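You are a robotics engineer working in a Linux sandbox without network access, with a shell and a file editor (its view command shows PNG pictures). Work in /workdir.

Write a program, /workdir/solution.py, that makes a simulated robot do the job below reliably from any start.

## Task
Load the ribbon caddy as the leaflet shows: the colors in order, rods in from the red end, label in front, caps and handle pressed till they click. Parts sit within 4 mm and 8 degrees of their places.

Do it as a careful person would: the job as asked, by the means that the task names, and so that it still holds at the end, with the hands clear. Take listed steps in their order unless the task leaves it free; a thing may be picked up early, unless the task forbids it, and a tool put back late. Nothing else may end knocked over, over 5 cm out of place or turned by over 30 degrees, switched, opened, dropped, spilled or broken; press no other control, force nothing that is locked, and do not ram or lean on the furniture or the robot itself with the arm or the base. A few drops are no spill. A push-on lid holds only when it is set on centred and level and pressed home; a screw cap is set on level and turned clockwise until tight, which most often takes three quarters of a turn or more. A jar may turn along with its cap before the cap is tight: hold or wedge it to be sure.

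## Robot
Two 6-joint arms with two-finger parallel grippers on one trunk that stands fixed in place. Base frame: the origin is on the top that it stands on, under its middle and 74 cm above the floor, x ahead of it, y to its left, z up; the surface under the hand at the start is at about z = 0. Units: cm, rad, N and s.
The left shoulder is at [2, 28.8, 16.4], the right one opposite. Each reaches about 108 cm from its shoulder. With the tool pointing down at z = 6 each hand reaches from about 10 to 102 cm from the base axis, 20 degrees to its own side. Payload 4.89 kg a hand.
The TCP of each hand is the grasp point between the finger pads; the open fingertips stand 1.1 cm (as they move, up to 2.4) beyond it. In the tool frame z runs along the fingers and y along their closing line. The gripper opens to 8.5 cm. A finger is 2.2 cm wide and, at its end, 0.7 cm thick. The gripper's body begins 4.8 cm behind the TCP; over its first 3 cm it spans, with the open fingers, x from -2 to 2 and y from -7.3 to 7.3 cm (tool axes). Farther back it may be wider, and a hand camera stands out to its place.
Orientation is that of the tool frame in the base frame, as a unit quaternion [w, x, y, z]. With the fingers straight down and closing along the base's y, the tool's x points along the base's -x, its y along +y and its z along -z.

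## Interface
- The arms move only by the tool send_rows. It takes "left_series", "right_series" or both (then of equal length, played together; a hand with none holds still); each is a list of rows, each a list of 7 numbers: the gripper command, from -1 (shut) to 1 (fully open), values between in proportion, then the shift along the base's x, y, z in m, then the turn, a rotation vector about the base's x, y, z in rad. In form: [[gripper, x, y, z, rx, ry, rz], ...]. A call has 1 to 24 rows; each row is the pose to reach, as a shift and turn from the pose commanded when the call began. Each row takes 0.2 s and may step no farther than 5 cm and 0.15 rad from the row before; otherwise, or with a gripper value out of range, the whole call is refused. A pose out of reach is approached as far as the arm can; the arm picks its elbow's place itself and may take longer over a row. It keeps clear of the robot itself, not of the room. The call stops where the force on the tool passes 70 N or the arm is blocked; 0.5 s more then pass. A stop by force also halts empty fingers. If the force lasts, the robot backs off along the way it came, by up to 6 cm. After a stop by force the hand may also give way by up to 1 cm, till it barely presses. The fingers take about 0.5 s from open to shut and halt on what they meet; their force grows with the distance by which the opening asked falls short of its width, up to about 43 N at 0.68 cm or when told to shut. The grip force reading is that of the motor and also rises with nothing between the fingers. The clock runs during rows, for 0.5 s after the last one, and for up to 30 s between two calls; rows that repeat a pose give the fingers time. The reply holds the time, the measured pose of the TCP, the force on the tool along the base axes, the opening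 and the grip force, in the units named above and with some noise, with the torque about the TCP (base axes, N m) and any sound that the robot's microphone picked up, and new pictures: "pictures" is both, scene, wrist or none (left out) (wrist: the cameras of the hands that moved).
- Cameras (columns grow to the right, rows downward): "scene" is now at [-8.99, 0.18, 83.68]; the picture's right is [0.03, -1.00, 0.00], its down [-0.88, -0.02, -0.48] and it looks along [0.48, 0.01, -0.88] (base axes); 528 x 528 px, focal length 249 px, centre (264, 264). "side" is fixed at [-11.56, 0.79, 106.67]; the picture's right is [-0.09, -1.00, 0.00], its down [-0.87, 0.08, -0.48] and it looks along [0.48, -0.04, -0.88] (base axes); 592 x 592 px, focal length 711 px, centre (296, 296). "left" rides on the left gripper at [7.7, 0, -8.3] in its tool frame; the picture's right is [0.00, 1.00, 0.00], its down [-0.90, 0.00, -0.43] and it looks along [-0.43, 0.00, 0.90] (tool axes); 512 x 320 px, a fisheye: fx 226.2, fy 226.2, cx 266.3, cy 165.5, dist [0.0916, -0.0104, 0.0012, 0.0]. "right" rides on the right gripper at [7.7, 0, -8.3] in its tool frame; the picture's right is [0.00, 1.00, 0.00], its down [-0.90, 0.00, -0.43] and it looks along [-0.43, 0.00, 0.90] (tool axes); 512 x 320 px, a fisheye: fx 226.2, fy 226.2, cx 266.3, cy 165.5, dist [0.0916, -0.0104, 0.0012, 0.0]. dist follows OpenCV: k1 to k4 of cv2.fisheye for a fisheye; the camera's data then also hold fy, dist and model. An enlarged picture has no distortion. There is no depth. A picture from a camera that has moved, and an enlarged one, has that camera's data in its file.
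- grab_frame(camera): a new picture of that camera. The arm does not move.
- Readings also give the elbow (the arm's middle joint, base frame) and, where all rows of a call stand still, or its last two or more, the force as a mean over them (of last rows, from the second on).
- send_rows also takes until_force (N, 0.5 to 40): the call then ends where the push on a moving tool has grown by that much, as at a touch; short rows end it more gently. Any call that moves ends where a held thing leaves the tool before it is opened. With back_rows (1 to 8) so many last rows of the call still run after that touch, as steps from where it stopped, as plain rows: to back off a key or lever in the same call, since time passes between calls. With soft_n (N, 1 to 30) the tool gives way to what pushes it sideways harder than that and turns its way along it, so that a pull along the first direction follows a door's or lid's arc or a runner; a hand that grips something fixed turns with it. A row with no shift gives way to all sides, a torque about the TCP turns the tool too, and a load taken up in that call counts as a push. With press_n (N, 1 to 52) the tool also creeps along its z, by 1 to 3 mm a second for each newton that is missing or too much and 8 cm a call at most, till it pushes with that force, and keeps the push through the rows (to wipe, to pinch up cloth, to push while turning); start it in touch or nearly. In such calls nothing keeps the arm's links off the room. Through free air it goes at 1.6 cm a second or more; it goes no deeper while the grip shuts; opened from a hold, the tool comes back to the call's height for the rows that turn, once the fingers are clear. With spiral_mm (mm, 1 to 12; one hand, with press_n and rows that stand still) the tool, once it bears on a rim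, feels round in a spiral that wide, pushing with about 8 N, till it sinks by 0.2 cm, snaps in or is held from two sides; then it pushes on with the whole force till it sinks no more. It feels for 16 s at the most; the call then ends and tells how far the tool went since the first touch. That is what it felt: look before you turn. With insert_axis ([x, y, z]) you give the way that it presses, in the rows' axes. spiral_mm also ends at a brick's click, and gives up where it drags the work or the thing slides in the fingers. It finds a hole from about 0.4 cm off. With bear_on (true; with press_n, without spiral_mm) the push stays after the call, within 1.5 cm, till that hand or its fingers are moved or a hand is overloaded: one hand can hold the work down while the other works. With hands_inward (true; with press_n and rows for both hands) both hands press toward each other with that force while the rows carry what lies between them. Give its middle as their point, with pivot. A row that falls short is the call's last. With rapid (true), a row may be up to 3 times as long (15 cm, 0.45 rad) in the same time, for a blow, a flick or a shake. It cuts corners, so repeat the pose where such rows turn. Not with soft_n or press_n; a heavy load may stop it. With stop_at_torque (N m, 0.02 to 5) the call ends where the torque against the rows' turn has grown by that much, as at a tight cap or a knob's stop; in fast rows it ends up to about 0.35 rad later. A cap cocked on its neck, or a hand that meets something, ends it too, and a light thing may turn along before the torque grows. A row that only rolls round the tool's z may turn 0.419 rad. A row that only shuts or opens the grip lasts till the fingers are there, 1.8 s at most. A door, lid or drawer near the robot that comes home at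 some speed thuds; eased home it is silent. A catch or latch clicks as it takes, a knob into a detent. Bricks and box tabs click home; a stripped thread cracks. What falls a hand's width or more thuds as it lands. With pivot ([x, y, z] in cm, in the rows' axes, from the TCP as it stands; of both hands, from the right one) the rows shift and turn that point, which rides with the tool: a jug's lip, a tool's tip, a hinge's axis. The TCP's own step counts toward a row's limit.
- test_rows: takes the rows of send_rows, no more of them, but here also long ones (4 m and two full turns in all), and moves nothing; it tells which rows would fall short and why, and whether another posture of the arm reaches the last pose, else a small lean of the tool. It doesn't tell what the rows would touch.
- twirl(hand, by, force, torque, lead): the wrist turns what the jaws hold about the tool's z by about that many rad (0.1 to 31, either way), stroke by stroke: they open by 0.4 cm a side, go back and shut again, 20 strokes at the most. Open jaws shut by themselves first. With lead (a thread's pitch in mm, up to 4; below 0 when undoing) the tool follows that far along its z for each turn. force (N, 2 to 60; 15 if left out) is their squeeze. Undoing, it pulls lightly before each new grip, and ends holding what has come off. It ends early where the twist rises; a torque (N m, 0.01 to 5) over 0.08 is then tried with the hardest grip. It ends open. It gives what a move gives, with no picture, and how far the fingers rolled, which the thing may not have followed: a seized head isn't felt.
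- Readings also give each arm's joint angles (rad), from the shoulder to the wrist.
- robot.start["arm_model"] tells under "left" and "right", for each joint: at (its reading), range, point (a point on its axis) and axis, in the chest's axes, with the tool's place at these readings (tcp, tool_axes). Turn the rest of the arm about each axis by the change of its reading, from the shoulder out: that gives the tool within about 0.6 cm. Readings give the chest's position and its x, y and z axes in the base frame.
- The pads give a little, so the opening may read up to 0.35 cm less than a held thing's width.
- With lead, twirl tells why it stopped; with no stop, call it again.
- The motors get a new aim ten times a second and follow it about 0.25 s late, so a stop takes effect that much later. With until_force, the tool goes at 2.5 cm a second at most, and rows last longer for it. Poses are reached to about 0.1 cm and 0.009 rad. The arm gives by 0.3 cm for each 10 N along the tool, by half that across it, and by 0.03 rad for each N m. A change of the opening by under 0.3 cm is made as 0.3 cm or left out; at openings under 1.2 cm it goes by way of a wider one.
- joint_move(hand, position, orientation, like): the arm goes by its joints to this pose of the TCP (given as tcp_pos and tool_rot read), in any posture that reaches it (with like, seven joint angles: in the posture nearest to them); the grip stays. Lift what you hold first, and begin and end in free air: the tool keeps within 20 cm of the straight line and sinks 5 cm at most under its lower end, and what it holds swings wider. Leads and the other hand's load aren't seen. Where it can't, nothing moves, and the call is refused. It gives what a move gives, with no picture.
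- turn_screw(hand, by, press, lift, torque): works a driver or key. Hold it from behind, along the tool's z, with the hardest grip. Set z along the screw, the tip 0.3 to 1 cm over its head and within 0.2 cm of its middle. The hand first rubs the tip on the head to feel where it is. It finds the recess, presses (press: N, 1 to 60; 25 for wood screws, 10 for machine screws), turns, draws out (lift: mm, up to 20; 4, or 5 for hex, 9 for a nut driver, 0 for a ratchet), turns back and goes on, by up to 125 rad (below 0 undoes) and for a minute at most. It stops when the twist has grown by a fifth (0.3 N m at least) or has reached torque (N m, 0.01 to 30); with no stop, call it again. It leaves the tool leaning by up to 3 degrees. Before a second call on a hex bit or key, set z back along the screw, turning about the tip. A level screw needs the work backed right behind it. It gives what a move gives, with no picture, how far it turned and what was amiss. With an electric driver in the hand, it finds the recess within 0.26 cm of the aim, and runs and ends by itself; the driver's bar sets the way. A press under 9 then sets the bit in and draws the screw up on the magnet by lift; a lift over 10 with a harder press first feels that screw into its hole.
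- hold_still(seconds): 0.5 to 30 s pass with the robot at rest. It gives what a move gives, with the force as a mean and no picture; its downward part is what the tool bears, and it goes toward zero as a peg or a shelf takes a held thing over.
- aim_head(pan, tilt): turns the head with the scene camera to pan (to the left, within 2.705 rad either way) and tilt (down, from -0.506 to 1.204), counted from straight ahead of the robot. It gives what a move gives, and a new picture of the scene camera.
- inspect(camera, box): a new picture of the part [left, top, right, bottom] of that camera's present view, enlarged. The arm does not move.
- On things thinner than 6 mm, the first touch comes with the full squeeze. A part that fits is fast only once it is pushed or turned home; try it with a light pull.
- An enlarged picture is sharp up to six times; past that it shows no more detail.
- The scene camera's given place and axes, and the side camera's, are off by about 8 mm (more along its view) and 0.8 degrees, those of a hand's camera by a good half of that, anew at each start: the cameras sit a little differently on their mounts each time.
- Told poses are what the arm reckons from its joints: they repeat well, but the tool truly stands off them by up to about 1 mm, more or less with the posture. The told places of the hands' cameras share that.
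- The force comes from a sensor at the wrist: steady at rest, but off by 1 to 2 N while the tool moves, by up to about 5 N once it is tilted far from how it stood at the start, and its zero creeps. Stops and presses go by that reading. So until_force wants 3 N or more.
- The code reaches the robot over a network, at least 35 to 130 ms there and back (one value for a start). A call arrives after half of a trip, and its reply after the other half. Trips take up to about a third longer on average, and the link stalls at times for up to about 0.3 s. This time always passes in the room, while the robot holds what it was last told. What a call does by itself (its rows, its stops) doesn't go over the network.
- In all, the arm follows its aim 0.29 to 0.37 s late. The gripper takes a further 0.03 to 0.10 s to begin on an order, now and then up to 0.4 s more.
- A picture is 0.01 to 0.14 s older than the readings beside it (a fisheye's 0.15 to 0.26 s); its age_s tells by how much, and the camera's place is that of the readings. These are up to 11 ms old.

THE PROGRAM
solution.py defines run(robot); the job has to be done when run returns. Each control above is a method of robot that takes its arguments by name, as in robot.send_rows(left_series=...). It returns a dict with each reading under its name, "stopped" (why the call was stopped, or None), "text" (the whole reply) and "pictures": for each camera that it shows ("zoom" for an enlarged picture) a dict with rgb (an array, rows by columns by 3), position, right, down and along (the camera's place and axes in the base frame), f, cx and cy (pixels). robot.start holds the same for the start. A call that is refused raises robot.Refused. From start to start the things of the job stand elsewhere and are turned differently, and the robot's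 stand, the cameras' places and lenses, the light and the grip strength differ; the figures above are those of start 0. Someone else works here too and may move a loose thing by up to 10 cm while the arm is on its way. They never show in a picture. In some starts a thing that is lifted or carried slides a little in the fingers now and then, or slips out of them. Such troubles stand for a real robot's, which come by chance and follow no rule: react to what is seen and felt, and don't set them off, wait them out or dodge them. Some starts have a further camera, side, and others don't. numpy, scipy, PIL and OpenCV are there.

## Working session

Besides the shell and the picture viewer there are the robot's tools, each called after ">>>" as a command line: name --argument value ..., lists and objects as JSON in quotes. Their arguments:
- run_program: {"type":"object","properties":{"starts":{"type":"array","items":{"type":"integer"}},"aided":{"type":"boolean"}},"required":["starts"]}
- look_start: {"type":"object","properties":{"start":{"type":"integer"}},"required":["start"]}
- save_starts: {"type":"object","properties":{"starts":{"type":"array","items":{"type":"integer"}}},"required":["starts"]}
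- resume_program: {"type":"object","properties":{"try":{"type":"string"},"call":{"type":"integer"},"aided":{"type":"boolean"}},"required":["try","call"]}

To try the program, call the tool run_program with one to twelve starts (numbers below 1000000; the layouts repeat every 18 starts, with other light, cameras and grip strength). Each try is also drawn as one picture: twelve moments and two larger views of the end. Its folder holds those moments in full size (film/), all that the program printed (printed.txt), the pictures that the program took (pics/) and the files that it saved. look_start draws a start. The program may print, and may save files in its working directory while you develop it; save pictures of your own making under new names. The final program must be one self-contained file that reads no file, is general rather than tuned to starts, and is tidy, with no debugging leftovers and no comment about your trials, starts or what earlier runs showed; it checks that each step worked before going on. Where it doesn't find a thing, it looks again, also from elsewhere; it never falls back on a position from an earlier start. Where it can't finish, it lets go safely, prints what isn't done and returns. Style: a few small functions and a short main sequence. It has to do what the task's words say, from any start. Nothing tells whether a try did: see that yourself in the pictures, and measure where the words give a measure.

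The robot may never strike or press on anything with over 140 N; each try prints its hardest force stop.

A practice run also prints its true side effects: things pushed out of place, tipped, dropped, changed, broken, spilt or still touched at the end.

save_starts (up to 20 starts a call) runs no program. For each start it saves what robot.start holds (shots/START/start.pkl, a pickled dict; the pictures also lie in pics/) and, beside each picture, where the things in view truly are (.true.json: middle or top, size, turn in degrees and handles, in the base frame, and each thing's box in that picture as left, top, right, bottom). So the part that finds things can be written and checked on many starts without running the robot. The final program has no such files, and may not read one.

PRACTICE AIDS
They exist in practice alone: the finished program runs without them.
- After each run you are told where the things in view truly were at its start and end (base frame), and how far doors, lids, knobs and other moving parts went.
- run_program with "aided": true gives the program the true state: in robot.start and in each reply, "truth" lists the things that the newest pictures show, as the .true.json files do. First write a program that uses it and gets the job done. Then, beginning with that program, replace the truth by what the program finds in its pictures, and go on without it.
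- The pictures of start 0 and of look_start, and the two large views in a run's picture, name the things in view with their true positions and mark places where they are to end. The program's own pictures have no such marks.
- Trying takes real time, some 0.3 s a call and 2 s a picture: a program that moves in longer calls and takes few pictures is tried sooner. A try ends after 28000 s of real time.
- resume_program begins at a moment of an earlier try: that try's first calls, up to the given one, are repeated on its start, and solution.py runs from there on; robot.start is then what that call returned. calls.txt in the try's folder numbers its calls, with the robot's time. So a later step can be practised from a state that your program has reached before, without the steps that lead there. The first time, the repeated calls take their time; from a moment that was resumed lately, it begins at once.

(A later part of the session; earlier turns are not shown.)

```bash
cd /workdir; wc -l src/*.py; cat src/a_geometry.py src/b_parts.py src/c_vision.py
```

```text
  199 src/a_geometry.py
   95 src/b_parts.py
  161 src/c_vision.py
  206 src/d_hand.py
  102 src/e_parts.py
  187 src/f_bench.py
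  205 src/g_taking.py
   55 src/h_reels.py
   97 src/i_rods.py
   63 src/j_caps.py
   92 src/k_top.py
   69 src/z_main.py
 1531 total
"""Loads the ribbon caddy: reels, rods, caps, handle and label, in the leaflet's order.

Lengths are in cm and poses are 4 x 4 matrices. The caddy's frame has its origin on the table
under the caddy's middle, x toward its back, y toward its white end and z up.
"""
import contextlib
import itertools
import math
from collections import namedtuple

import cv2
import numpy as np
from numpy.linalg import inv, norm
from scipy.optimize import least_squares
from scipy.spatial.distance import cdist
from scipy.spatial.transform import Rotation

X, Y, Z = np.eye(3)
SAME = np.eye(4)


class Trouble(Exception):
    """A step did not go as it should."""


class NoWay(Trouble):
    """A pose can't be reached through free air."""


# ---------------------------------------------------------------- poses

def unit(vector):
    return np.asarray(vector, float) / norm(vector, axis=-1, keepdims=True)


def frame(axes, origin=(0, 0, 0)):
    pose = np.eye(4)
    pose[:3, :3], pose[:3, 3] = axes, origin
    return pose


def shift(vector):
    return frame(np.eye(3), vector)


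def turn(axis, degrees):
    return frame(Rotation.from_rotvec(unit(axis) * math.radians(degrees)).as_matrix())


def twist(motion):
    """The pose for a shift and a rotation vector, six numbers in all."""
    return frame(cv2.Rodrigues(np.array(motion[3:], float))[0], motion[:3])


def rotvec(pose):
    return Rotation.from_matrix(pose[:3, :3]).as_rotvec()


def apply(pose, points):
    return np.asarray(points, float) @ pose[:3, :3].T + pose[:3, 3]


def placed(pose, origin):
    """The same axes at another origin."""
    return frame(pose[:3, :3], origin)


def raised(pose, height):
    return placed(pose, [*pose[:2, 3], max(height, pose[2, 3])])


def apart(a, b):
    return norm(a[:3, 3] - b[:3, 3])


def pointing(z, x, origin=(0, 0, 0)):
    """The pose with this z axis and its x axis as near to x as can be."""
    y = unit(np.cross(z, x))
    return frame(np.column_stack([np.cross(y, unit(z)), y, unit(z)]), origin)


def angle(a, b):
    return math.degrees(math.acos(np.clip(unit(a) @ unit(b), -1, 1)))


# ---------------------------------------------------------------- shapes

Solid = namedtuple("Solid", "pose half round")


def box(x, y, z):
    spans = np.array([x, y, z], float)
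    return Solid(shift(spans.mean(1)), np.ptp(spans, axis=1) / 2, False)


def cylinder(radius, z0, z1):
    return Solid(shift([0, 0, (z0 + z1) / 2]), np.array([radius, radius, abs(z1 - z0) / 2]), True)


def moved(solids, pose):
    return [solid._replace(pose=pose @ solid.pose) for solid in solids]


def skin(solids):
    """Points all over these solids' bounding boxes."""
    clouds = []
    for pose, half, _ in solids:
        marks = [np.linspace(-1, 1, int(min(2.5 + 2 * size, 8))) for size in half]
        grid = np.stack(np.meshgrid(*marks), -1).reshape(-1, 3)
        clouds.append(apply(pose, grid[np.abs(grid).max(1) == 1] * half))
    return np.vstack(clouds)


def clearance(solids, points):
    """Each point's distance from the nearest solid, negative inside one."""
    nearest = np.full(points.shape[:-1], 99.0)
    for pose, half, is_round in solids:
        local = np.abs((points - pose[:3, 3]) @ pose[:3, :3])
        if is_round:
            local[..., 0], local[..., 1] = np.hypot(local[..., 0], local[..., 1]), 0
        excess = local - half
        nearest = np.minimum(nearest, norm(np.maximum(excess, 0), axis=-1) + np.minimum(excess.max(-1), 0))
    return nearest


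def gap(solids, points):
    """The least distance between these solids and points, or 3 if it is more."""
    ranges = cdist([solid.pose[:3, 3] for solid in solids], points).min(1)
    return min(3, clearance([solid for solid, to in zip(solids, ranges) if to < norm(solid.half) + 3], points).min())


def hidden(solids, points, eye):
    """Which points a solid hides from the eye."""
    result = np.zeros(len(points), bool)
    for pose, half, is_round in solids:
        start = (points - pose[:3, 3]) @ pose[:3, :3]
        ray = (eye - points) @ pose[:3, :3] + 1e-9
        ends = np.stack([(side * (half - 0.02) - start) / ray for side in (-1, 1)])
        enter, leave = np.maximum(ends.min(0).max(1), 0), np.minimum(ends.max(0).min(1), 1)
        if is_round:
            nearest = -(start * ray)[:, :2].sum(1) / (ray * ray)[:, :2].sum(1)
            closest = start + np.clip(nearest, enter, leave)[:, None] * ray
            leave[norm(closest[:, :2], axis=1) > half[0] - 0.02] = -1
        result |= enter < leave
    return result


def ring(radius, z):
    turns = np.linspace(0, 2 * np.pi, 97)
    return np.column_stack([radius * np.cos(turns), radius * np.sin(turns), np.full(97, z)])


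def prism(profile, y0, y1):
    """The edges of an (x, z) profile drawn out along y."""
    faces = [np.array([(x, y, z) for x, z in [*profile, profile[0]]]) for y in (y0, y1)]
    return faces + [np.array(pair) for pair in zip(faces[0][1:], faces[1][1:])]


def box_edges(x, y, z):
    return prism([(x[0], z[0]), (x[1], z[0]), (x[1], z[1]), (x[0], z[1])], *y)


def along(paths, pitch):
    """Evenly spread points on these paths, and the paths' directions there."""
    points, tangents = [], []
    for path in paths:
        steps = np.diff(path, axis=0)
        marks = np.r_[0, np.cumsum(norm(steps, axis=1))]
        count = math.ceil(marks[-1] / pitch)
        stations = (np.arange(count) + 0.5) * marks[-1] / count
        points.append(np.column_stack([np.interp(stations, marks, column) for column in path.T]))
        tangents.append(unit(steps)[np.searchsorted(marks, stations) - 1])
    return np.vstack(points), np.vstack(tangents)


class Shape:
    """A thing's solids and the edges that show in a picture of it. Round solids lie on its z axis."""

    def __init__(self, solids, edges, pitch):
        self.solids, self.pitch = solids, pitch
        self.points, self.tangents = along(edges, pitch)
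        self.middle = (self.points.min(0) + self.points.max(0)) / 2

    def outline(self, eye):
        """The points and directions of the edges and flanks that are seen from the eye."""
        flanks = []
        for pose, half, is_round in self.solids:
            if is_round and norm(eye[:2]) > 1.2 * half[0]:
                for side in (-1, 1):
                    bearing = math.atan2(eye[1], eye[0]) + side * math.acos(half[0] / norm(eye[:2]))
                    x, y = half[0] * math.cos(bearing), half[0] * math.sin(bearing)
                    flanks.append(apply(pose, [(x, y, -half[2]), (x, y, half[2])]))
        points, tangents = self.points, self.tangents
        if flanks:
            points, tangents = (np.vstack(pair) for pair in zip((points, tangents), along(flanks, self.pitch)))
        seen = ~hidden(self.solids, points, eye)
        return points[seen], tangents[seen]


# ---------------------------------------------------------------- the kit

MAT_TOP = 0.8
WALL_IN, WALL_OUT, WALL_TOP = 8.85, 9.85, 6.2
POST_TOP, NOTCH_FLOOR = 11.4, 10.0
ROW_X, ROD_Z, POCKET_PITCH = 3.8, 4.6, 3.3
SLOT_X, SLOT_TOP = -7.8, 2.4
HEAD_HALF, ROD_TIP = 0.8, 21.6
ROD_HOME = -WALL_OUT - HEAD_HALF
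ALONG_ROW = turn(X, -90)

# The leaflet's rows, each from the red end to the white one.
BACK_ROW = ("black", "yellow", "green", "blue", "purple")
FRONT_ROW = ("brown", "orange", "red", "pink", "white")


def caddy_shape():
    half = [(7.2, 1.8), (7.2, WALL_TOP), (1.6, WALL_TOP), (1.6, POST_TOP), (0.58, POST_TOP),
            (0.43, POST_TOP - 0.15), (0.43, NOTCH_FLOOR)]
    profile = half + [(-x, z) for x, z in reversed(half)]
    holder = ((-8.4, -7.2), (-3.4, 3.4), (MAT_TOP, SLOT_TOP))
    solids = [box((-7.2, 7.2), (-WALL_OUT, WALL_OUT), (MAT_TOP, 1.8)), box(*holder)]
    edges = box_edges(*holder)
    edges += [np.array([(SLOT_X + x, y, SLOT_TOP) for y in (-2.85, 2.85)]) for x in (-0.15, 0.15)]
    for side in (-1, 1):
        wall = (side * WALL_IN, side * WALL_OUT)
        solids += [box((-7.2, 7.2), wall, (1.7, WALL_TOP)), box((-1.6, 1.6), wall, (6, NOTCH_FLOOR)),
                   box((0.43, 1.6), wall, (9.8, POST_TOP)), box((-1.6, -0.43), wall, (9.8, POST_TOP)),
                   box((side * 1.6, side * 6), (-8.7, 8.7), (1.7, 3.1))]
        edges += prism(profile, *wall)
        edges += [apply(shift([x, y, ROD_Z]) @ ALONG_ROW, ring(0.5, 0)) for x in (-ROW_X, ROW_X) for y in wall]
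    return Shape(solids, edges, 0.4)


def handle_shape():
    """Only the ends of the handle have edges sharp enough to measure by."""
    edges = []
    for end in (-1, 1):
        edges += box_edges((-0.4, 0.4), (8.75 * end, WALL_OUT * end), (-0.7, 0.7))[1:]
        edges += [np.array([(x, y * end, z) for y in (6.7, 8.5)]) for x in (-0.81, 0.81) for z in (-0.5, 0.5)]
        edges += [np.array([(x, 8.72 * end, z) for x in (-0.6, 0.6)]) for z in (-0.55, 0.55)]
    return Shape([box((-0.81, 0.81), (-8.72, 8.72), (-0.55, 0.55)),
                  box((-0.4, 0.4), (-WALL_OUT, WALL_OUT), (-0.7, 0.7))], edges, 0.06)


CADDY = caddy_shape()
HANDLE = handle_shape()
CARD, CARD_STAND = ((-0.1, 0.1), (-2.8, 2.8), (-1.7, 1.7)), ((-0.9, 0.9), (-3.4, 3.4), (-2, -0.8))
CARD_TOP = np.linspace([0, -2.5, 1.7], [0, 2.5, 1.7])
LABEL = Shape([box(*CARD)], box_edges(*CARD), 0.1)
LABEL_CORNERS = Shape(LABEL.solids, [np.array([(x, y, z) for x in CARD[0]]) for y in CARD[1] for z in CARD[2]], 0.01)
STANDING_LABEL = Shape([box(*CARD), box(*CARD_STAND)], box_edges(*CARD) + box_edges(*CARD_STAND), 0.15)
REEL = Shape([cylinder(2.5, 0.72, 0.9), cylinder(2.5, -0.9, -0.72), cylinder(2.3, -0.72, 0.72)],
             [ring(radius, z * side) for radius, z in ((0.8, 0.9), (1.25, 0.9), (2.25, 0.9), (2.5, 0.9), (2.5, 0.72))
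              for side in (-1, 1)], 0.25)
ROD = Shape([cylinder(1.0, -0.5, HEAD_HALF), cylinder(0.4, HEAD_HALF, ROD_TIP - 0.3)],
            [ring(0.72, -HEAD_HALF), ring(1.0, -0.5), ring(1.0, HEAD_HALF), ring(0.25, ROD_TIP)], 0.15)
ROD_HEAD = Shape(ROD.solids[:1], [ring(0.72, -HEAD_HALF), ring(1.0, -0.5), ring(1.0, HEAD_HALF)], 0.1)
ROD_END = Shape([cylinder(0.39, -4, -0.3)], [ring(0.39, -0.3)], 0.05)
ROD_STUB = Shape([cylinder(0.39, -1, -0.3)], [ring(0.39, -0.3), ring(0.27, 0)], 0.04)
HOLE = Shape([], [ring(0.5, 0)], 0.04)
CAP = Shape([cylinder(1.0, -0.8, 0.55)], [ring(1.0, -0.8), ring(0.97, 0.62)], 0.1)
LEAFLET = Shape([box((0.1, 12), (-21, 21), (0, 30))], prism([(0, 0), (0, 30)], -21, 21), 1.0)
WALLS = [box((35, 60), (-150, 150), (0, 150)), box((-100, 60), (65.5, 90), (0, 150))]
MAST = box((-12, 6), (-4, 4), (0, 100))


def fingertip(opening):
    """How far the fingertips stand beyond the TCP."""
    return 1.06 + 5.715 * (math.sqrt(1 - ((opening / 2 - 0.53) / 5.715) ** 2) - 0.759)


def gripper(opening):
    """The hand in the tool frame: pads, fingers, knuckles, body, wrist and camera."""
    tip, pad = fingertip(opening), opening / 2
    spans = [((-2, 2), (-5.6 - pad * 0.4, 5.6 + pad * 0.4), (-7.8, -4.8)), ((-3.6, 3.6), (-3.9, 3.9), (-17, -7.8)),
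             ((-6, 6), (-6, 6), (-31, -17)), ((6, 10.5), (-2, 2), (-12, -7.6))]
    for side in (-1, 1):
        spans += [((-width, width), (side * pad, side * (pad + thickness)), z)
                  for width, thickness, z in ((1.1, 0.7, (tip - 3.75, tip)), (1.1, 1.2, (tip - 4.6, tip - 1.3)),
                                              (1.75, 3.2, (-4.8, tip - 4.5)))]
    return [box(*span) for span in spans]


def pinch(site, lean, width, depth):
    """The tool's pose for gripping at a site whose z is the way in, y the closing line and x the camera's side.

    The hand leans toward its camera by lean degrees, and its pads reach depth beyond the site's origin.
    """
    sine, cosine = math.sin(math.radians(lean)), math.cos(math.radians(lean))
    x = (1.1 - depth * abs(sine)) * np.clip(lean / 45, -1, 1)
    z = fingertip(width) + (1.1 * abs(sine) - depth - x * sine) / cosine
    return site @ turn(Y, -lean) @ shift([-x, 0, -z])


# ---------------------------------------------------------------- seeing

Fit = namedtuple("Fit", "pose quality")


class View:
    """An undistorted picture, the pose of its camera and the solids known to stand in the way."""

    def __init__(self, rgb, pose, focal, centre, blockers=(), white=1):
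        self.rgb, self.pose, self.focal, self.centre, self.white = rgb, pose, focal, np.array(centre), white
        self.blockers = [solid for solid in blockers if clearance([solid], pose[:3, 3]) > 2]
        self.size = np.array(rgb.shape[1::-1])
        self.smooth = cv2.GaussianBlur(np.sqrt(rgb.astype(np.float32) * 255), (0, 0), 0.9)

    def project(self, local):
        """The pixels of points that are given in the camera's frame."""
        return local[..., :2] / np.maximum(local[..., 2:], 0.1) * self.focal + self.centre

    def pixels(self, points):
        return self.project(apply(inv(self.pose), points))

    def ground(self, pixels, height):
        """Where the rays through these pixels meet a level plane."""
        rays = np.insert((pixels - self.centre) / self.focal, 2, 1, axis=-1) @ self.pose[:3, :3].T
        return self.pose[:3, 3] + rays * (height - self.pose[2, 3]) / rays[..., 2:]

    def shows(self, points, margin=3):
        pixels = self.pixels(points)
        inside = ((pixels > margin) & (pixels < self.size - margin)).all(1)
        return inside & ~hidden(self.blockers, points, self.pose[:3, 3])

    def colour(self, points):
        """The median colour at these points as a share of white; not a number where too few of them show."""
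        pixels = np.round(self.pixels(points[self.shows(points)])).astype(int)
        if len(pixels) < 0.25 * len(points):
            return np.full(3, np.nan)
        return (np.median(self.rgb[pixels[:, 1], pixels[:, 0]], axis=0) + 4.0) / self.white

    def facing(self, plane, half, scale):
        """The picture as a camera would take it that faces this plane squarely, in pixels of scale cm."""
        eye = apply(inv(plane), self.pose[:3, 3])
        count = int(2 * half / scale)
        pose = plane @ frame(np.diag([1, -1, -1]), eye)
        centre = count / 2 + np.array([eye[0], -eye[1]]) / scale
        steps = (np.arange(count) - count / 2) * scale
        grid = apply(plane, np.stack([*np.meshgrid(steps, -steps), np.zeros((count, count))], -1))
        source = self.pixels(grid).astype(np.float32)
        shrink = self.focal * scale / norm(eye)
        rgb = cv2.GaussianBlur(self.rgb, (0, 0), 0.4 * shrink) if shrink > 1.2 else self.rgb
        rgb = cv2.remap(rgb, source[..., 0], source[..., 1], cv2.INTER_LINEAR, borderMode=cv2.BORDER_REPLICATE)
        view = View(rgb, pose, eye[2] / scale, centre)
        view.valid = ((source > 0) & (source < self.size - 1)).all(-1)
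        return view

    def trace(self, shape, relative):
        """The visible outline of a shape at this pose in the camera's frame: points, pixels and normals."""
        points, tangents = shape.outline(inv(relative)[:3, 3])
        pixels = self.project(apply(relative, points))
        heading = self.project(apply(relative, points + 0.01 * tangents)) - pixels
        keep = ((pixels > 3) & (pixels < self.size - 3)).all(1)
        keep &= norm(heading, axis=1) > 0.001 * self.focal / norm(relative[:3, 3])
        keep &= ~hidden(self.blockers, apply(self.pose @ relative, points), self.pose[:3, 3])
        return points[keep], pixels[keep], unit(heading[keep])[:, ::-1] * (1, -1)

    def edges_near(self, pixels, normals, reach):
        """How far along each normal the likeliest edge lies, and whether there is one."""
        offsets = np.arange(-reach - 1, reach + 1.01, 0.5)
        profile = 0
        for aside in (-2, 0, 2):
            spots = (pixels + aside * normals[:, ::-1] * (1, -1))[:, None] + normals[:, None] * offsets[:, None]
            spots = spots.astype(np.float32)
            profile += cv2.remap(self.smooth, spots[..., 0], spots[..., 1], cv2.INTER_LINEAR,
                                 borderMode=cv2.BORDER_REPLICATE) / 3
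        slope = norm(profile[:, 2:] - profile[:, :-2], axis=2)
        before, here, after, offsets = slope[:, :-2], slope[:, 1:-1], slope[:, 2:], offsets[2:-2]
        peaks = np.where((here > before) & (here >= after) & (here > 2.5), here, 0)
        choice = np.arange(len(pixels)), (np.minimum(peaks, 25) * np.exp(-(offsets / reach) ** 2)).argmax(1)
        bend = np.minimum(before - 2 * here + after, -1e-6)
        return offsets[choice[1]] + np.clip(0.25 * ((before - after) / bend)[choice], -0.5, 0.5), peaks[choice] > 0

    def edge_field(self):
        """Each pixel's edge direction as a doubled angle, of a length that saturates with the contrast."""
        dx, dy = (cv2.Sobel(self.smooth, cv2.CV_32F, *order, scale=1 / 8) for order in ((1, 0), (0, 1)))
        field = np.stack([(dx * dx - dy * dy).sum(2), (2 * dx * dy).sum(2)], -1)
        return field / ((dx * dx + dy * dy).sum(2, keepdims=True) + 12) * self.valid[..., None]


def scan(shape, view, poses, radius, scale, count=1, plane=None):
    """The best matches for a shape that lies like one of these poses, shifted in a plane by up to radius."""
    plane = shift(poses[0][:3, 3]) if plane is None else plane
    flat = view.facing(plane, radius + 1.2 * norm(shape.points, axis=1).max(), scale)
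    field = flat.edge_field()
    reach = int(radius / scale)
    scores = np.full((len(poses), 2 * reach + 1, 2 * reach + 1), -1, np.float32)
    for score, pose in zip(scores, poses):
        _, pixels, normals = flat.trace(shape, inv(flat.pose) @ pose)
        if len(pixels) < 12:
            continue
        spots = np.round(pixels).astype(int)
        low, size = spots.min(0), np.ptp(spots, axis=0) + 1
        stencil = np.zeros((size[1], size[0], 2), np.float32)
        doubled = np.column_stack([normals[:, 0] ** 2 - normals[:, 1] ** 2, 2 * normals.prod(1)])
        np.add.at(stencil, tuple((spots - low).T[::-1]), doubled / (len(spots) + 20))
        padded = np.pad(field, ((reach, reach), (reach, reach), (0, 0)))
        window = padded[low[1]:low[1] + size[1] + 2 * reach, low[0]:low[0] + size[0] + 2 * reach]
        score[:] = cv2.matchTemplate(window, stencil, cv2.TM_CCORR)
    peaks, found = scores.max(0), []
    for _ in range(count):
        row, column = np.unravel_index(peaks.argmax(), peaks.shape)
        offset = plane[:3, :3] @ [(column - reach) * scale, (reach - row) * scale, 0]
        found.append(Fit(shift(offset) @ poses[scores[:, row, column].argmax()], float(peaks[row, column])))
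        cv2.circle(peaks, (int(column), int(row)), int(1.5 / scale), -1, -1)
    return found


def refine(shape, views, relative, spread, reaches):
    """Adjusts the numbers x until the shape, at relative(x, view) from each camera, lies on the pictures' edges.

    Gives x and the share of the outline that found an edge.
    """
    x, spread = np.zeros(len(spread)), np.array(spread, float)
    for reach in reaches:
        matches, wanted = [], 20
        for view in views:
            points, pixels, normals = view.trace(shape, relative(x * spread, view))
            if len(points):
                offsets, found = view.edges_near(pixels, normals, reach)
                matches.append((view, points[found], (pixels + offsets[:, None] * normals)[found], normals[found]))
                wanted += len(points)

        def misses(x):
            return np.concatenate([[]] + [
                ((view.project(apply(relative(x * spread, view), points)) - targets) * normals).sum(1)
                for view, points, targets, normals in matches])

        def cost(x):
            miss = misses(x) / (0.35 * reach)
            return np.r_[0.7 * np.sign(miss) * np.sqrt(np.log1p(miss ** 2)), x]

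        x = least_squares(cost, x, max_nfev=12).x
    return x * spread, np.exp(-(misses(x) / 1.2) ** 2).sum() / wanted


def fit(shape, views, guess, spread, reaches=(6, 4, 3, 2), axes=None):
    """The pose near guess that suits the pictures. Spread tells how free it is along and about the axes."""
    pivot = placed(guess if axes is None else axes, guess[:3, 3])
    rest = inv(pivot) @ guess
    to_camera = {view: inv(view.pose) @ pivot for view in views}
    x, quality = refine(shape, views, lambda x, view: to_camera[view] @ twist(x) @ rest, spread, reaches)
    return Fit(pivot @ twist(x) @ rest, quality)


def best(fits):
    return max(fits, key=lambda one: one.quality)


def locate(shape, view, guess, radius, depth=0.001):
    """Finds a round shape that is seen roughly end on, within radius of the guess's axis."""
    plane = pointing(guess[:3, 2] * apply(inv(guess), view.pose[:3, 3])[2], guess[:3, 0], guess[:3, 3])
    rough = scan(shape, view, [guess], radius, 0.04, plane=plane)[0].pose
    return fit(shape, [view], rough, [0.2, 0.2, depth, 0.001, 0.001, 0.001], (4, 3, 2))
```

```bash
cd /workdir; cat src/d_hand.py src/e_parts.py src/f_bench.py
```

```text
# ---------------------------------------------------------------- the robot

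DOWN = frame(np.diag([-1, 1, -1]))
FULL_OPENING, WRIST = 8.52, 24.2
JOINT_RADII = np.array([8.5, 8.5, 7, 7])


def attitude(yaw, lean):
    """The tool's axes, turned from straight down by yaw and leaning toward the camera's side."""
    return turn(Z, yaw) @ DOWN @ turn(Y, -lean)


def camera_pose(picture):
    return pointing(picture["along"], picture["right"], picture["position"])


def between(start, end, share):
    """A pose on the way from start to end; the turn never winds the wrist the long way round."""
    first, last = rotvec(start @ DOWN), rotvec(end @ DOWN)
    origin = start[:3, 3] + share * (end[:3, 3] - start[:3, 3])
    return placed(twist([0, 0, 0, *(first + share * (last - first))]) @ DOWN, origin)


def steps(route, stride, swing=0.14):
    """The poses along a route, at most stride cm and swing rad apart."""
    poses = []
    for start, end in itertools.pairwise(route):
        turning = norm(rotvec(end @ DOWN) - rotvec(start @ DOWN))
        count = max(1, math.ceil(max(apart(start, end) / stride, turning / swing)))
        poses += [between(start, end, (index + 1) / count) for index in range(count)]
    return poses


class Arm:
    """An arm's chain of joints."""

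    def __init__(self, model, chest):
        self.at, self.limits = np.array(model["at"]), np.transpose(model["range"])
        self.points, self.axes = apply(chest, model["point"]), np.array(model["axis"]) @ chest[:3, :3].T
        self.tool = chest @ frame(np.transpose(model["tool_axes"]), model["tcp"])
        wrist = apply(self.tool, -WRIST * Z)
        self.offset = self.axes[1] @ (wrist - self.points[0])
        self.link = unit(np.cross(self.axes[1], self.tool[:3, 2])) @ (wrist - self.points[5])

    def stance(self, angles):
        """The tool's pose and the joints' points and axes at these angles."""
        pose, points, axes = SAME, [], []
        for point, axis, change in zip(self.points, self.axes, angles - self.at):
            points.append(apply(pose, point))
            axes.append(pose[:3, :3] @ axis)
            pose = pose @ twist([*point, *(axis * change)]) @ shift(-point)
        return pose @ self.tool, np.array(points), np.array(axes)

    def cramped(self, pose):
        """Whether this pose of the tool puts the wrist too close to the shoulder."""
        wrist = apply(pose, -WRIST * Z) - self.points[0]
        if norm(wrist[:2]) < 18:
            return True
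        bearing = math.atan2(wrist[1], wrist[0]) + math.acos(self.offset / norm(wrist[:2]))
        hinge = np.array([math.cos(bearing), math.sin(bearing), 0])
        return norm(np.cross(wrist - self.link * unit(np.cross(hinge, pose[:3, 2])), hinge)) < 15.4

    def sweep(self, angles, poses):
        """Where the elbow and the wrist pass as the tool follows these poses; None if it can't."""
        if any(self.cramped(pose) for pose in poses[2:]):
            return None
        passed = []
        for pose in poses:
            for _ in range(6):
                tool, points, axes = self.stance(angles)
                miss = np.r_[(pose - tool)[:3, 3] / 30, rotvec(pose @ inv(tool))]
                if norm(miss) < 0.01:
                    break
                rates = np.hstack([np.cross(axes, tool[:3, 3] - points) / 30, axes]).T
                angles = np.clip(angles + np.linalg.lstsq(rates, miss, rcond=0.02)[0], *(0.98 * self.limits))
            else:
                return None
            passed.append([points[3] + axes[3] * (axes[3] @ (points[1] - points[3])), *points[3:6]])
        return np.array(passed)


class Camera:
    """One of the robot's cameras, with the correction that its told pose needs and the colour that it gives white."""

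    def __init__(self, bench, name):
        self.bench, self.name, self.correction, self.white = bench, name, SAME, 1
        self.first = bench.robot.start["pictures"][name]

    def told_pose(self):
        return camera_pose(self.first)

    def look(self, point, span, blockers=()):
        """An enlarged view that takes in span cm around a point."""
        local, lens = apply(inv(self.told_pose() @ self.correction), point), self.first
        off_axis, aside = math.radians(angle(local, Z)), unit(local[:2] + 1e-9)
        radius = off_axis * (1 + lens["dist"][0] * off_axis ** 2) if "dist" in lens else math.tan(off_axis)
        size = np.array(lens["rgb"].shape[1::-1])
        half = int(np.clip(lens["f"] * math.atan(span / 2 / norm(local)), size[0] / 12, size[1] / 2))
        x, y = np.clip([lens["cx"], lens["cy"]] + lens["f"] * radius * aside, half, size - half).astype(int).tolist()
        reply = self.bench.call("inspect", camera=self.name, box=[x - half, y - half, x + half, y + half])
        picture = reply["pictures"]["zoom"]
        blockers = [solid for hand in self.bench.hands for solid in hand.solids()] + list(blockers)
        return View(picture["rgb"], camera_pose(picture) @ self.correction, picture["f"],
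                    (picture["cx"] - 0.5, picture["cy"] - 0.5), blockers, self.white)


class Hand(Camera):
    """An arm with its gripper and camera.

    Side is 1 for the left one and -1 for the right one. The hub is a place where the hand can turn freely.
    """

    def __init__(self, bench, name, side):
        super().__init__(bench, name)
        self.side, self.hub, self.width, self.caddy = side, np.array([40, 17 * side, 14]), FULL_OPENING, None
        self.load, self.grip, self.held_width, self.picked_at = None, SAME, 0, None
        chest = frame(np.transpose(bench.readings["chest axes"]), bench.readings["chest position"])
        self.arm = Arm(bench.readings["arm_model"][name], chest)
        self.mount = inv(self.pose) @ camera_pose(self.first)

    def reading(self, name):
        return self.bench.readings[f"{self.name}_{name}"]

    @property
    def pose(self):
        return frame(Rotation.from_quat(np.roll(self.reading("tool_rot"), -1)).as_matrix(), self.reading("tcp_pos"))

    def told_pose(self):
        return self.pose @ self.mount

    def solids(self):
        return moved(gripper(self.reading("opening")), self.pose)

    def bulk(self, width):
        """Points all over the hand and what it holds, in the tool's frame."""
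        return skin(gripper(width) + (moved(self.load.kind.bare.solids, self.grip) if self.load else []))

    def series(self, poses):
        here, turned, rows = self.pose, np.zeros(3), []
        for pose in poses:
            short = rotvec(pose @ inv(here))
            turned = short if norm(short - turned) < np.pi else short - 2 * np.pi * unit(short)
            rows.append([2 * self.width / FULL_OPENING - 1, *((pose - here)[:3, 3] / 100).tolist(), *turned.tolist()])
        return {f"{self.name}_series": rows}

    def reaches(self, route, solids):
        """Whether the arm can follow a route and keep its joints off these solids and the robot."""
        joints = self.arm.sweep(np.array(self.reading("joint angles")), [self.pose, *steps([self.pose, *route], 4)])
        if joints is None:
            return False
        gaps = clearance(solids, joints)
        if (gaps < np.minimum(JOINT_RADII, gaps[0] - 0.3)).any():
            return False
        rows = self.series(steps([self.pose, *route], 25, 0.7))
        return "fall short" not in self.bench.call("test_rows", **rows)["text"]

    def move(self, *route, stride=3.5, **options):
        """Follows the route, resting briefly at each corner. With until_force it tells whether it ended at a touch."""
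        poses = steps([self.pose, *np.repeat(route, 2, axis=0)], stride)
        for index in range(0, len(poses), 21):
            batch = poses[index:index + 21]
            stopped = self.bench.call("send_rows", **self.series(batch), **options)["stopped"]
            if stopped and "as much as was asked" in stopped:
                return True
            if stopped or apart(self.pose, batch[-1]) > 1:
                raise Trouble(f"the {self.name} hand was stopped: {stopped or 'it fell short'}")
        return False

    def fingers(self, width):
        self.width = width
        self.bench.call("send_rows", **self.series([self.pose]))
        return self.reading("opening")

    def back_off(self, distance):
        self.move(self.pose @ shift(-distance * Z))

    def lift(self, distance):
        self.move(shift(distance * Z) @ self.pose)

    def push(self, goal, force=4):
        """Moves toward a goal until it meets this force; gives the distance that is left."""
        way = unit((goal - self.pose)[:3, 3])
        self.move(goal, stride=0.5, until_force=force)
        return (goal - self.pose)[:3, 3] @ way

    def grasp(self, part, pose, width):
        """Shuts on a part that is this wide and lies at this pose."""
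        before = self.width
        if not width - 0.45 < self.fingers(0) < width + 0.4:
            self.fingers(before)
            raise Trouble(f"the {self.name} hand missed the {part.name}")
        self.load, self.grip, self.held_width, part.pose = part, inv(self.pose) @ pose, width, None
        self.grip[1, 3], self.picked_at = 0, self.pose

    def release(self, opening):
        part, self.load = self.load, None
        part.pose = self.pose @ self.grip
        part.place = apply(part.pose, part.kind.shape.middle)
        self.fingers(opening)

    def viewpoint(self, point, axes, distance):
        """The tool's pose with these axes from which the camera sees a point clear of the fingers."""
        sight = self.mount[:3, 3] + distance * unit(Z - 0.23 * X)
        return placed(axes, point - axes[:3, :3] @ sight)


# ---------------------------------------------------------------- telling the parts apart

Kind = namedtuple("Kind", "shape bare rests top span spread identify stands")

# Each ribbon's colour as a share of the white of its reel's hub.
RIBBONS = {"black": (0.38, 0.39, 0.43), "yellow": (1.0, 0.92, 0.44), "green": (0.49, 0.75, 0.55),
           "blue": (0.47, 0.69, 1.0), "purple": (0.65, 0.52, 0.88), "brown": (0.62, 0.5, 0.45),
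           "orange": (1.02, 0.67, 0.46), "red": (0.89, 0.4, 0.49), "pink": (1.05, 0.78, 0.92),
           "white": (1.05, 1.07, 1.12)}


def is_pale(colour):
    return colour[2] / colour[0] > 0.8


def is_wood(colour):
    return (colour[..., 1] > 0.66 * colour[..., 0]) & (colour[..., 2] < 0.8 * colour[..., 0])


def name_reel(view, pose):
    face = math.copysign(0.9, apply(inv(pose), view.pose[:3, 3])[2])
    band, hub, bore = (view.colour(apply(pose, ring(radius, face))) for radius in (1.75, 1.03, 0.4))
    misses = {colour: norm(np.log(band / hub / shares)) for colour, shares in RIBBONS.items()}
    colour = min(misses, key=misses.get)
    return misses[colour] < 0.25 and is_pale(hub) and bore[2] < 0.8 * hub[2] and f"{colour} reel"


def name_cap(view, pose):
    top, around = view.colour(apply(pose, ring(0.4, 0.6))), view.colour(apply(placed(SAME, pose[:3, 3]), ring(1.8, 0)))
    return is_pale(top) and top[2] > 1.25 * around[2] and "cap"


def name_rod(view, pose):
    head, shaft = view.colour(apply(pose, ring(0.3, 0))), view.colour(apply(pose, np.linspace(2 * Z, 20 * Z)))
    return head[1] < 0.64 * head[0] and is_wood(shaft) and "rod"


def name_handle(view, pose):
    top = pointing(pose[:3, 1], np.cross(Z, pose[:3, 1]), pose[:3, 3] + 0.55 * Z)
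    strips = [np.linspace([x, 0, 0], [x, 0, end]) for x in (-0.42, 0.42) for end in (-8, 8)]
    return pose[2, 3] > 0.48 and all(is_wood(view.colour(apply(top, strip))) for strip in strips) and "handle"


def name_label(view, pose):
    def across(y, z):
        return view.colour(apply(pose, np.linspace([-0.5, y, z], [0.5, y, z])))

    ends = [across(3.15 * side, -0.8) / across(4.6 * side, -2) for side in (-1, 1)]
    woody = [end[0] > 1.1 and end[2] < 0.91 * end[0] for end in ends if np.isfinite(end[0])]
    return is_pale(view.colour(apply(pose, CARD_TOP))) and any(woody) and all(woody) and "label"


def shows_card(view, pose):
    top = view.colour(apply(pose, CARD_TOP))
    return is_pale(top) and top[2] > 0.7


def spun(pose, period, pitch):
    return [turn(Z, degrees) @ pose for degrees in np.arange(0, period, pitch)]


def lying(*poses):
    """These poses, given for the bare table, there and on the mat."""
    return [shift(height * Z) @ pose for pose in poses for height in (MAT_TOP, 0)]


REELS = Kind(REEL, REEL, [lying(shift(0.9 * Z)) + spun(shift(1.5 * Z) @ turn(X, 14), 360, 45)], 2.5, 14,
             [0.5, 0.5, 0.4, 0.15, 0.15, 0.001], name_reel, [])
CAPS = Kind(CAP, CAP, [lying(shift(0.8 * Z))], 2.2, 10, [0.5, 0.5, 0.05, 0.01, 0.01, 0.001], name_cap, [])
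RODS = Kind(ROD, ROD, [spun(shift(2.4 * Z) @ ALONG_ROW @ shift(-10 * Z), 360, 3)], 2.4, 30,
            [0.5, 0.5, 0.1, 0.01, 0.01, 0.03], name_rod, [box((-0.9, 0.9), (-0.3, 1.6), (4, 17))])
HANDLES = Kind(HANDLE, HANDLE, [spun(rest, 180, 3) for rest in lying(shift(0.7 * Z), shift(0.8 * Z) @ turn(Y, 90))],
               2.2, 28, [0.3, 0.5, 0.3, 0.01, 0.003, 0.02], name_handle, [])
LABELS = Kind(STANDING_LABEL, LABEL_CORNERS, [spun(shift(2.8 * Z), 180, 6)], 3.5, 14,
              [0.5, 0.5, 0.1, 0.01, 0.02, 0.05], name_label, [])


class Part:
    """A part of the kit. Its pose is None while it is held or lost; place is where to look for it first."""

    def __init__(self, name, kind):
        self.name, self.kind, self.pose, self.place, self.seated = name, kind, None, None, False


def sightings(view, kind, centre, radius, count):
    """The names and poses of the parts of a kind that lie within radius of a point, the clearest first."""
    origin = shift([*centre[:2], 0])
    scale = np.clip(1.5 * norm(view.pose[:3, 3] - centre) / view.focal, 0.04, 0.1)
    roughs = [rough for rests in kind.rests for rough in scan(
        kind.shape, view, [origin @ rest for rest in rests], radius, scale, max(1, count // len(kind.rests)),
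        origin @ shift(kind.top * Z))]
    fits = [best(fit(kind.shape, [view], rough.pose @ shift(nudge * X), kind.spread, axes=SAME)
                 for nudge in (0, -0.5, 0.5)) for rough in roughs if rough.quality > 0.35]
    seen = []
    for pose, quality in sorted(fits, key=lambda one: -one.quality):
        middle = apply(pose, [kind.shape.middle])
        if quality > 0.45 and all(gap(moved(kind.shape.solids, other), middle) > 0.6 for _, other in seen):
            name = kind.identify(view, pose)
            seen += [(name, pose)] if name else []
    return seen


# ---------------------------------------------------------------- the workplace

class Bench:
    """The robot and what it knows of the things before it."""

    def __init__(self, robot):
        self.robot, self.readings = robot, dict(robot.start)
        self.left, self.right = self.hands = Hand(self, "left", 1), Hand(self, "right", -1)
        self.head = Camera(self, "scene")
        self.caddy, self.fixtures, self.clicks = None, [], 0
        self.reels = [Part(f"{colour} reel", REELS) for colour in BACK_ROW + FRONT_ROW]
        self.rods, self.caps = [Part("rod", RODS) for _ in range(2)], [Part("cap", CAPS) for _ in range(2)]
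        self.handle, self.label = Part("handle", HANDLES), Part("label", LABELS)
        self.parts = [*self.reels, *self.rods, *self.caps, self.handle, self.label]

    def call(self, control, **arguments):
        try:
            reply = getattr(self.robot, control)(**arguments)
        except self.robot.Refused as refusal:
            raise Trouble(f"{control} was refused: {refusal}") from refusal
        self.readings.update(reply)
        self.clicks += "snap" in (reply.get("heard") or "")
        return reply

    def other(self, hand):
        return self.left if hand is self.right else self.right

    def holder(self, part):
        return next((hand for hand in self.hands if hand.load is part), None)

    def obstacles(self, hand, ignore=None):
        solids = [MAST, *self.other(hand).solids(), *moved(CADDY.solids + self.fixtures, self.caddy)]
        for part in self.parts:
            if part.pose is not None and part is not ignore:
                solids += moved(part.kind.shape.solids + ([] if part.seated else part.kind.stands), part.pose)
        return solids

    def gaps(self, hand, poses, ignore=None):
        """The gap between the hand and the things around it at each of these poses."""
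        bulk, solids = hand.bulk(max(hand.width, hand.reading("opening"))), self.obstacles(hand, ignore)
        floor = np.where(bulk[:, 2] < -4, MAT_TOP, -1)
        return (min(gap(solids, points), (points[:, 2] - floor).min()) for points in (apply(p, bulk) for p in poses))

    def room(self, hand, pose):
        return min(self.gaps(hand, [pose]))

    def route(self, hand, goal, *onward):
        """The lowest way through free air to a goal from which the onward poses are in reach, or None.

        Near its ends a way may be as tight as they are; elsewhere it keeps 2 cm off everything.
        """
        here = hand.pose
        if any(hand.arm.cramped(pose) for pose in steps([goal, goal, *onward], 4)):
            return None
        ends = [(end[:2, 3], self.room(hand, end) - 0.1) for end in (here, goal)]
        for turns in ([], [here, goal], [here, DOWN, goal]):
            stops = [here, *(placed(axes, hand.hub) for axes in turns), goal]
            for height in (7, 12, 17, 23, 30):
                route = [raised(stop, height) for stop in stops] + [goal]
                poses = steps([here, *route], 2)
                needs = (min(2, *(room + 0.2 * norm(pose[:2, 3] - spot) for spot, room in ends)) for pose in poses)
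                if (all(room > need for room, need in zip(self.gaps(hand, poses), needs))
                        and hand.reaches([*route, *onward], self.obstacles(hand))):
                    return route
        return None

    def travel(self, hand, *goals, margin=0.1, onward=0 * Z):
        """Takes the hand to the first of these goals that is free and from which it can shift onward."""
        for goal in goals:
            route = self.room(hand, goal) > margin and self.route(hand, goal, shift(onward) @ goal)
            if route:
                hand.move(*route)
                return goal
        raise NoWay(f"the {hand.name} hand finds no free way")

    def park(self, hand):
        self.travel(hand, *(self.caddy @ placed(DOWN, [x, y * hand.side, 24]) for x, y in ((8, 35), (12, 30))))

    def regard(self, hand, point, distance, span, blockers):
        """Moves a hand's camera over a point and takes a view of it."""
        poses = [hand.viewpoint(point, attitude(-yaw * hand.side, lean), distance)
                 for yaw in (0, 45, -45, 90, -90) for lean in (0, -20, 20)]
        self.travel(hand, *poses, margin=2)
        return hand.look(point, span, blockers)


def upright(pose):
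    return pointing(Z, pose[:3, 0], [*pose[:2, 3], 0])


def sight_caddy(view, guess, radius):
    """The caddy's pose as one view shows it."""
    turns = range(-30, 31, 3) if radius > 10 else (-2, 0, 2)
    poses = [guess @ shift(z * Z) @ turn(Z, degrees) for degrees in turns for z in (-1.2, -0.6, 0, 0.6, 1.2)]
    rough = scan(CADDY, view, poses, radius, 0.2, plane=guess @ shift(5 * Z))[0].pose
    return best(fit(CADDY, [view], rough @ shift(nudge), [1, 1, 1, 0.02, 0.02, 0.02], (10, 6, 4, 3, 2))
                for nudge in (0 * X, 0.6 * X, -0.6 * X, 0.7 * Z, -0.7 * Z))


def find_caddy(bench):
    """Finds the caddy roughly with the head's camera, and the leaflet and the wall behind it."""
    for middle, span in (([33, 0, 3], 70), ([33, 20, 3], 70), ([33, -20, 3], 70)):
        seen = sight_caddy(bench.head.look(middle, span), shift([*middle[:2], 0]), 25)
        if seen.quality > 0.5:
            break
    else:
        raise Trouble("the caddy is not in sight")
    guess = seen.pose @ shift(14.7 * X) @ turn(Y, 30)
    view = bench.head.look(apply(guess, 12 * Z), 75)
    rough = scan(LEAFLET, view, [guess], 15, 0.25, plane=guess @ shift(15 * Z) @ turn(Y, -90))[0].pose
    leaflet = fit(LEAFLET, [view], rough, [1, 1, 0.5, 0.01, 0.02, 0.03], (10, 6, 4, 3)).pose
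    bench.caddy = upright(seen.pose)
    bench.fixtures = WALLS + moved(LEAFLET.solids, inv(seen.pose) @ leaflet)


def solve_mount(views, caddy):
    """The correction to a camera's pose and the caddy's pose that suit these views of it."""
    traces = []
    for view in views:
        seen = sight_caddy(view, caddy, 6)
        if seen.quality > 0.62:
            caddy = upright(seen.pose)
            traces.append((view, *view.trace(CADDY, inv(view.pose) @ seen.pose)[:2]))
    spread = np.array([0.5, 0.5, 0.5, 0.01, 0.01, 0.01, 3, 3, 0.05, 0.001, 0.001, 0.1])

    def relative(x, view):
        return inv(view.pose @ twist(x[:6])) @ caddy @ twist(x[6:])

    def cost(x):
        misses = [view.project(apply(relative(x * spread, view), points)) - pixels for view, points, pixels in traces]
        return np.concatenate([x, *(0.15 * miss.ravel() for miss in misses)])

    rough = least_squares(cost, np.zeros(12)).x * spread
    fine, quality = refine(CADDY, views, lambda x, view: relative(rough + x, view), 0.3 * spread, (4, 3, 2))
    return twist((rough + fine)[:6]), Fit(caddy @ twist((rough + fine)[6:]), quality)


def calibrate(bench, hand):
    """Views the caddy from several sides; finds the hand camera's correction and white, and the caddy's pose."""
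    middle, views = apply(bench.caddy, 4 * Z), []
    for distance in (30, 27, 33):
        for yaw, lean, aside in ((0, -10, 10), (0, -10, -10), (0, 10, 0), (90, 25, 0), (-90, 0, 0)):
            with contextlib.suppress(NoWay):
                axes = attitude(-yaw * hand.side, lean)
                bench.travel(hand, hand.viewpoint(middle + aside * hand.side * Y, axes, distance))
                views.append(hand.look(middle, 30))
        correction, seen = solve_mount(views, bench.caddy)
        if seen.quality > 0.55:
            hand.correction, hand.caddy, bench.caddy = correction, seen.pose, seen.pose
            wall = apply(seen.pose @ shift([0, WALL_OUT - 0.5, WALL_TOP]), np.linspace(-6.5 * X, 6.5 * X))
            hand.white = np.nanmedian([view.colour(apply(view.pose @ inv(view.pose @ correction), wall))
                                       for view in views], axis=0)
            return
    raise Trouble(f"the {hand.name} camera does not see the caddy well")


def refit_caddy(view, guess):
    """The caddy's pose near a guess, given that it can only slide and turn on the mat."""
    return fit(CADDY, [view], guess, [0.5, 0.5, 0.001, 0.0001, 0.0001, 0.03], (10, 6, 4, 3, 2))


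def caddy_moved(hand):
    seen = refit_caddy(hand.look(apply(hand.caddy, 4 * Z), 30), hand.caddy)
    return seen.quality < 0.3 or apart(seen.pose, hand.caddy) > 0.25


def relocate(bench, hand):
    """Finds the caddy again, since it slides when it is pushed."""
    for radius in (4, 12, 20):
        view = bench.regard(hand, apply(bench.caddy, 4 * Z), 26 + radius / 2, 26 + radius, [])
        seen = refit_caddy(view, hand.caddy)
        if seen.quality < 0.6:
            rough = upright(inv(hand.caddy) @ sight_caddy(view, hand.caddy, radius).pose)
            seen = best([seen, refit_caddy(view, hand.caddy @ rough)])
        if seen.quality > 0.5:
            break
    else:
        raise Trouble("the caddy is not clear")
    motion = seen.pose @ inv(hand.caddy)
    bench.fixtures = moved(bench.fixtures, inv(motion @ bench.caddy) @ bench.caddy)
    for owner in (bench, *bench.hands):
        owner.caddy = motion @ owner.caddy
    for part in bench.parts:
        if part.seated:
            part.pose = motion @ part.pose
```

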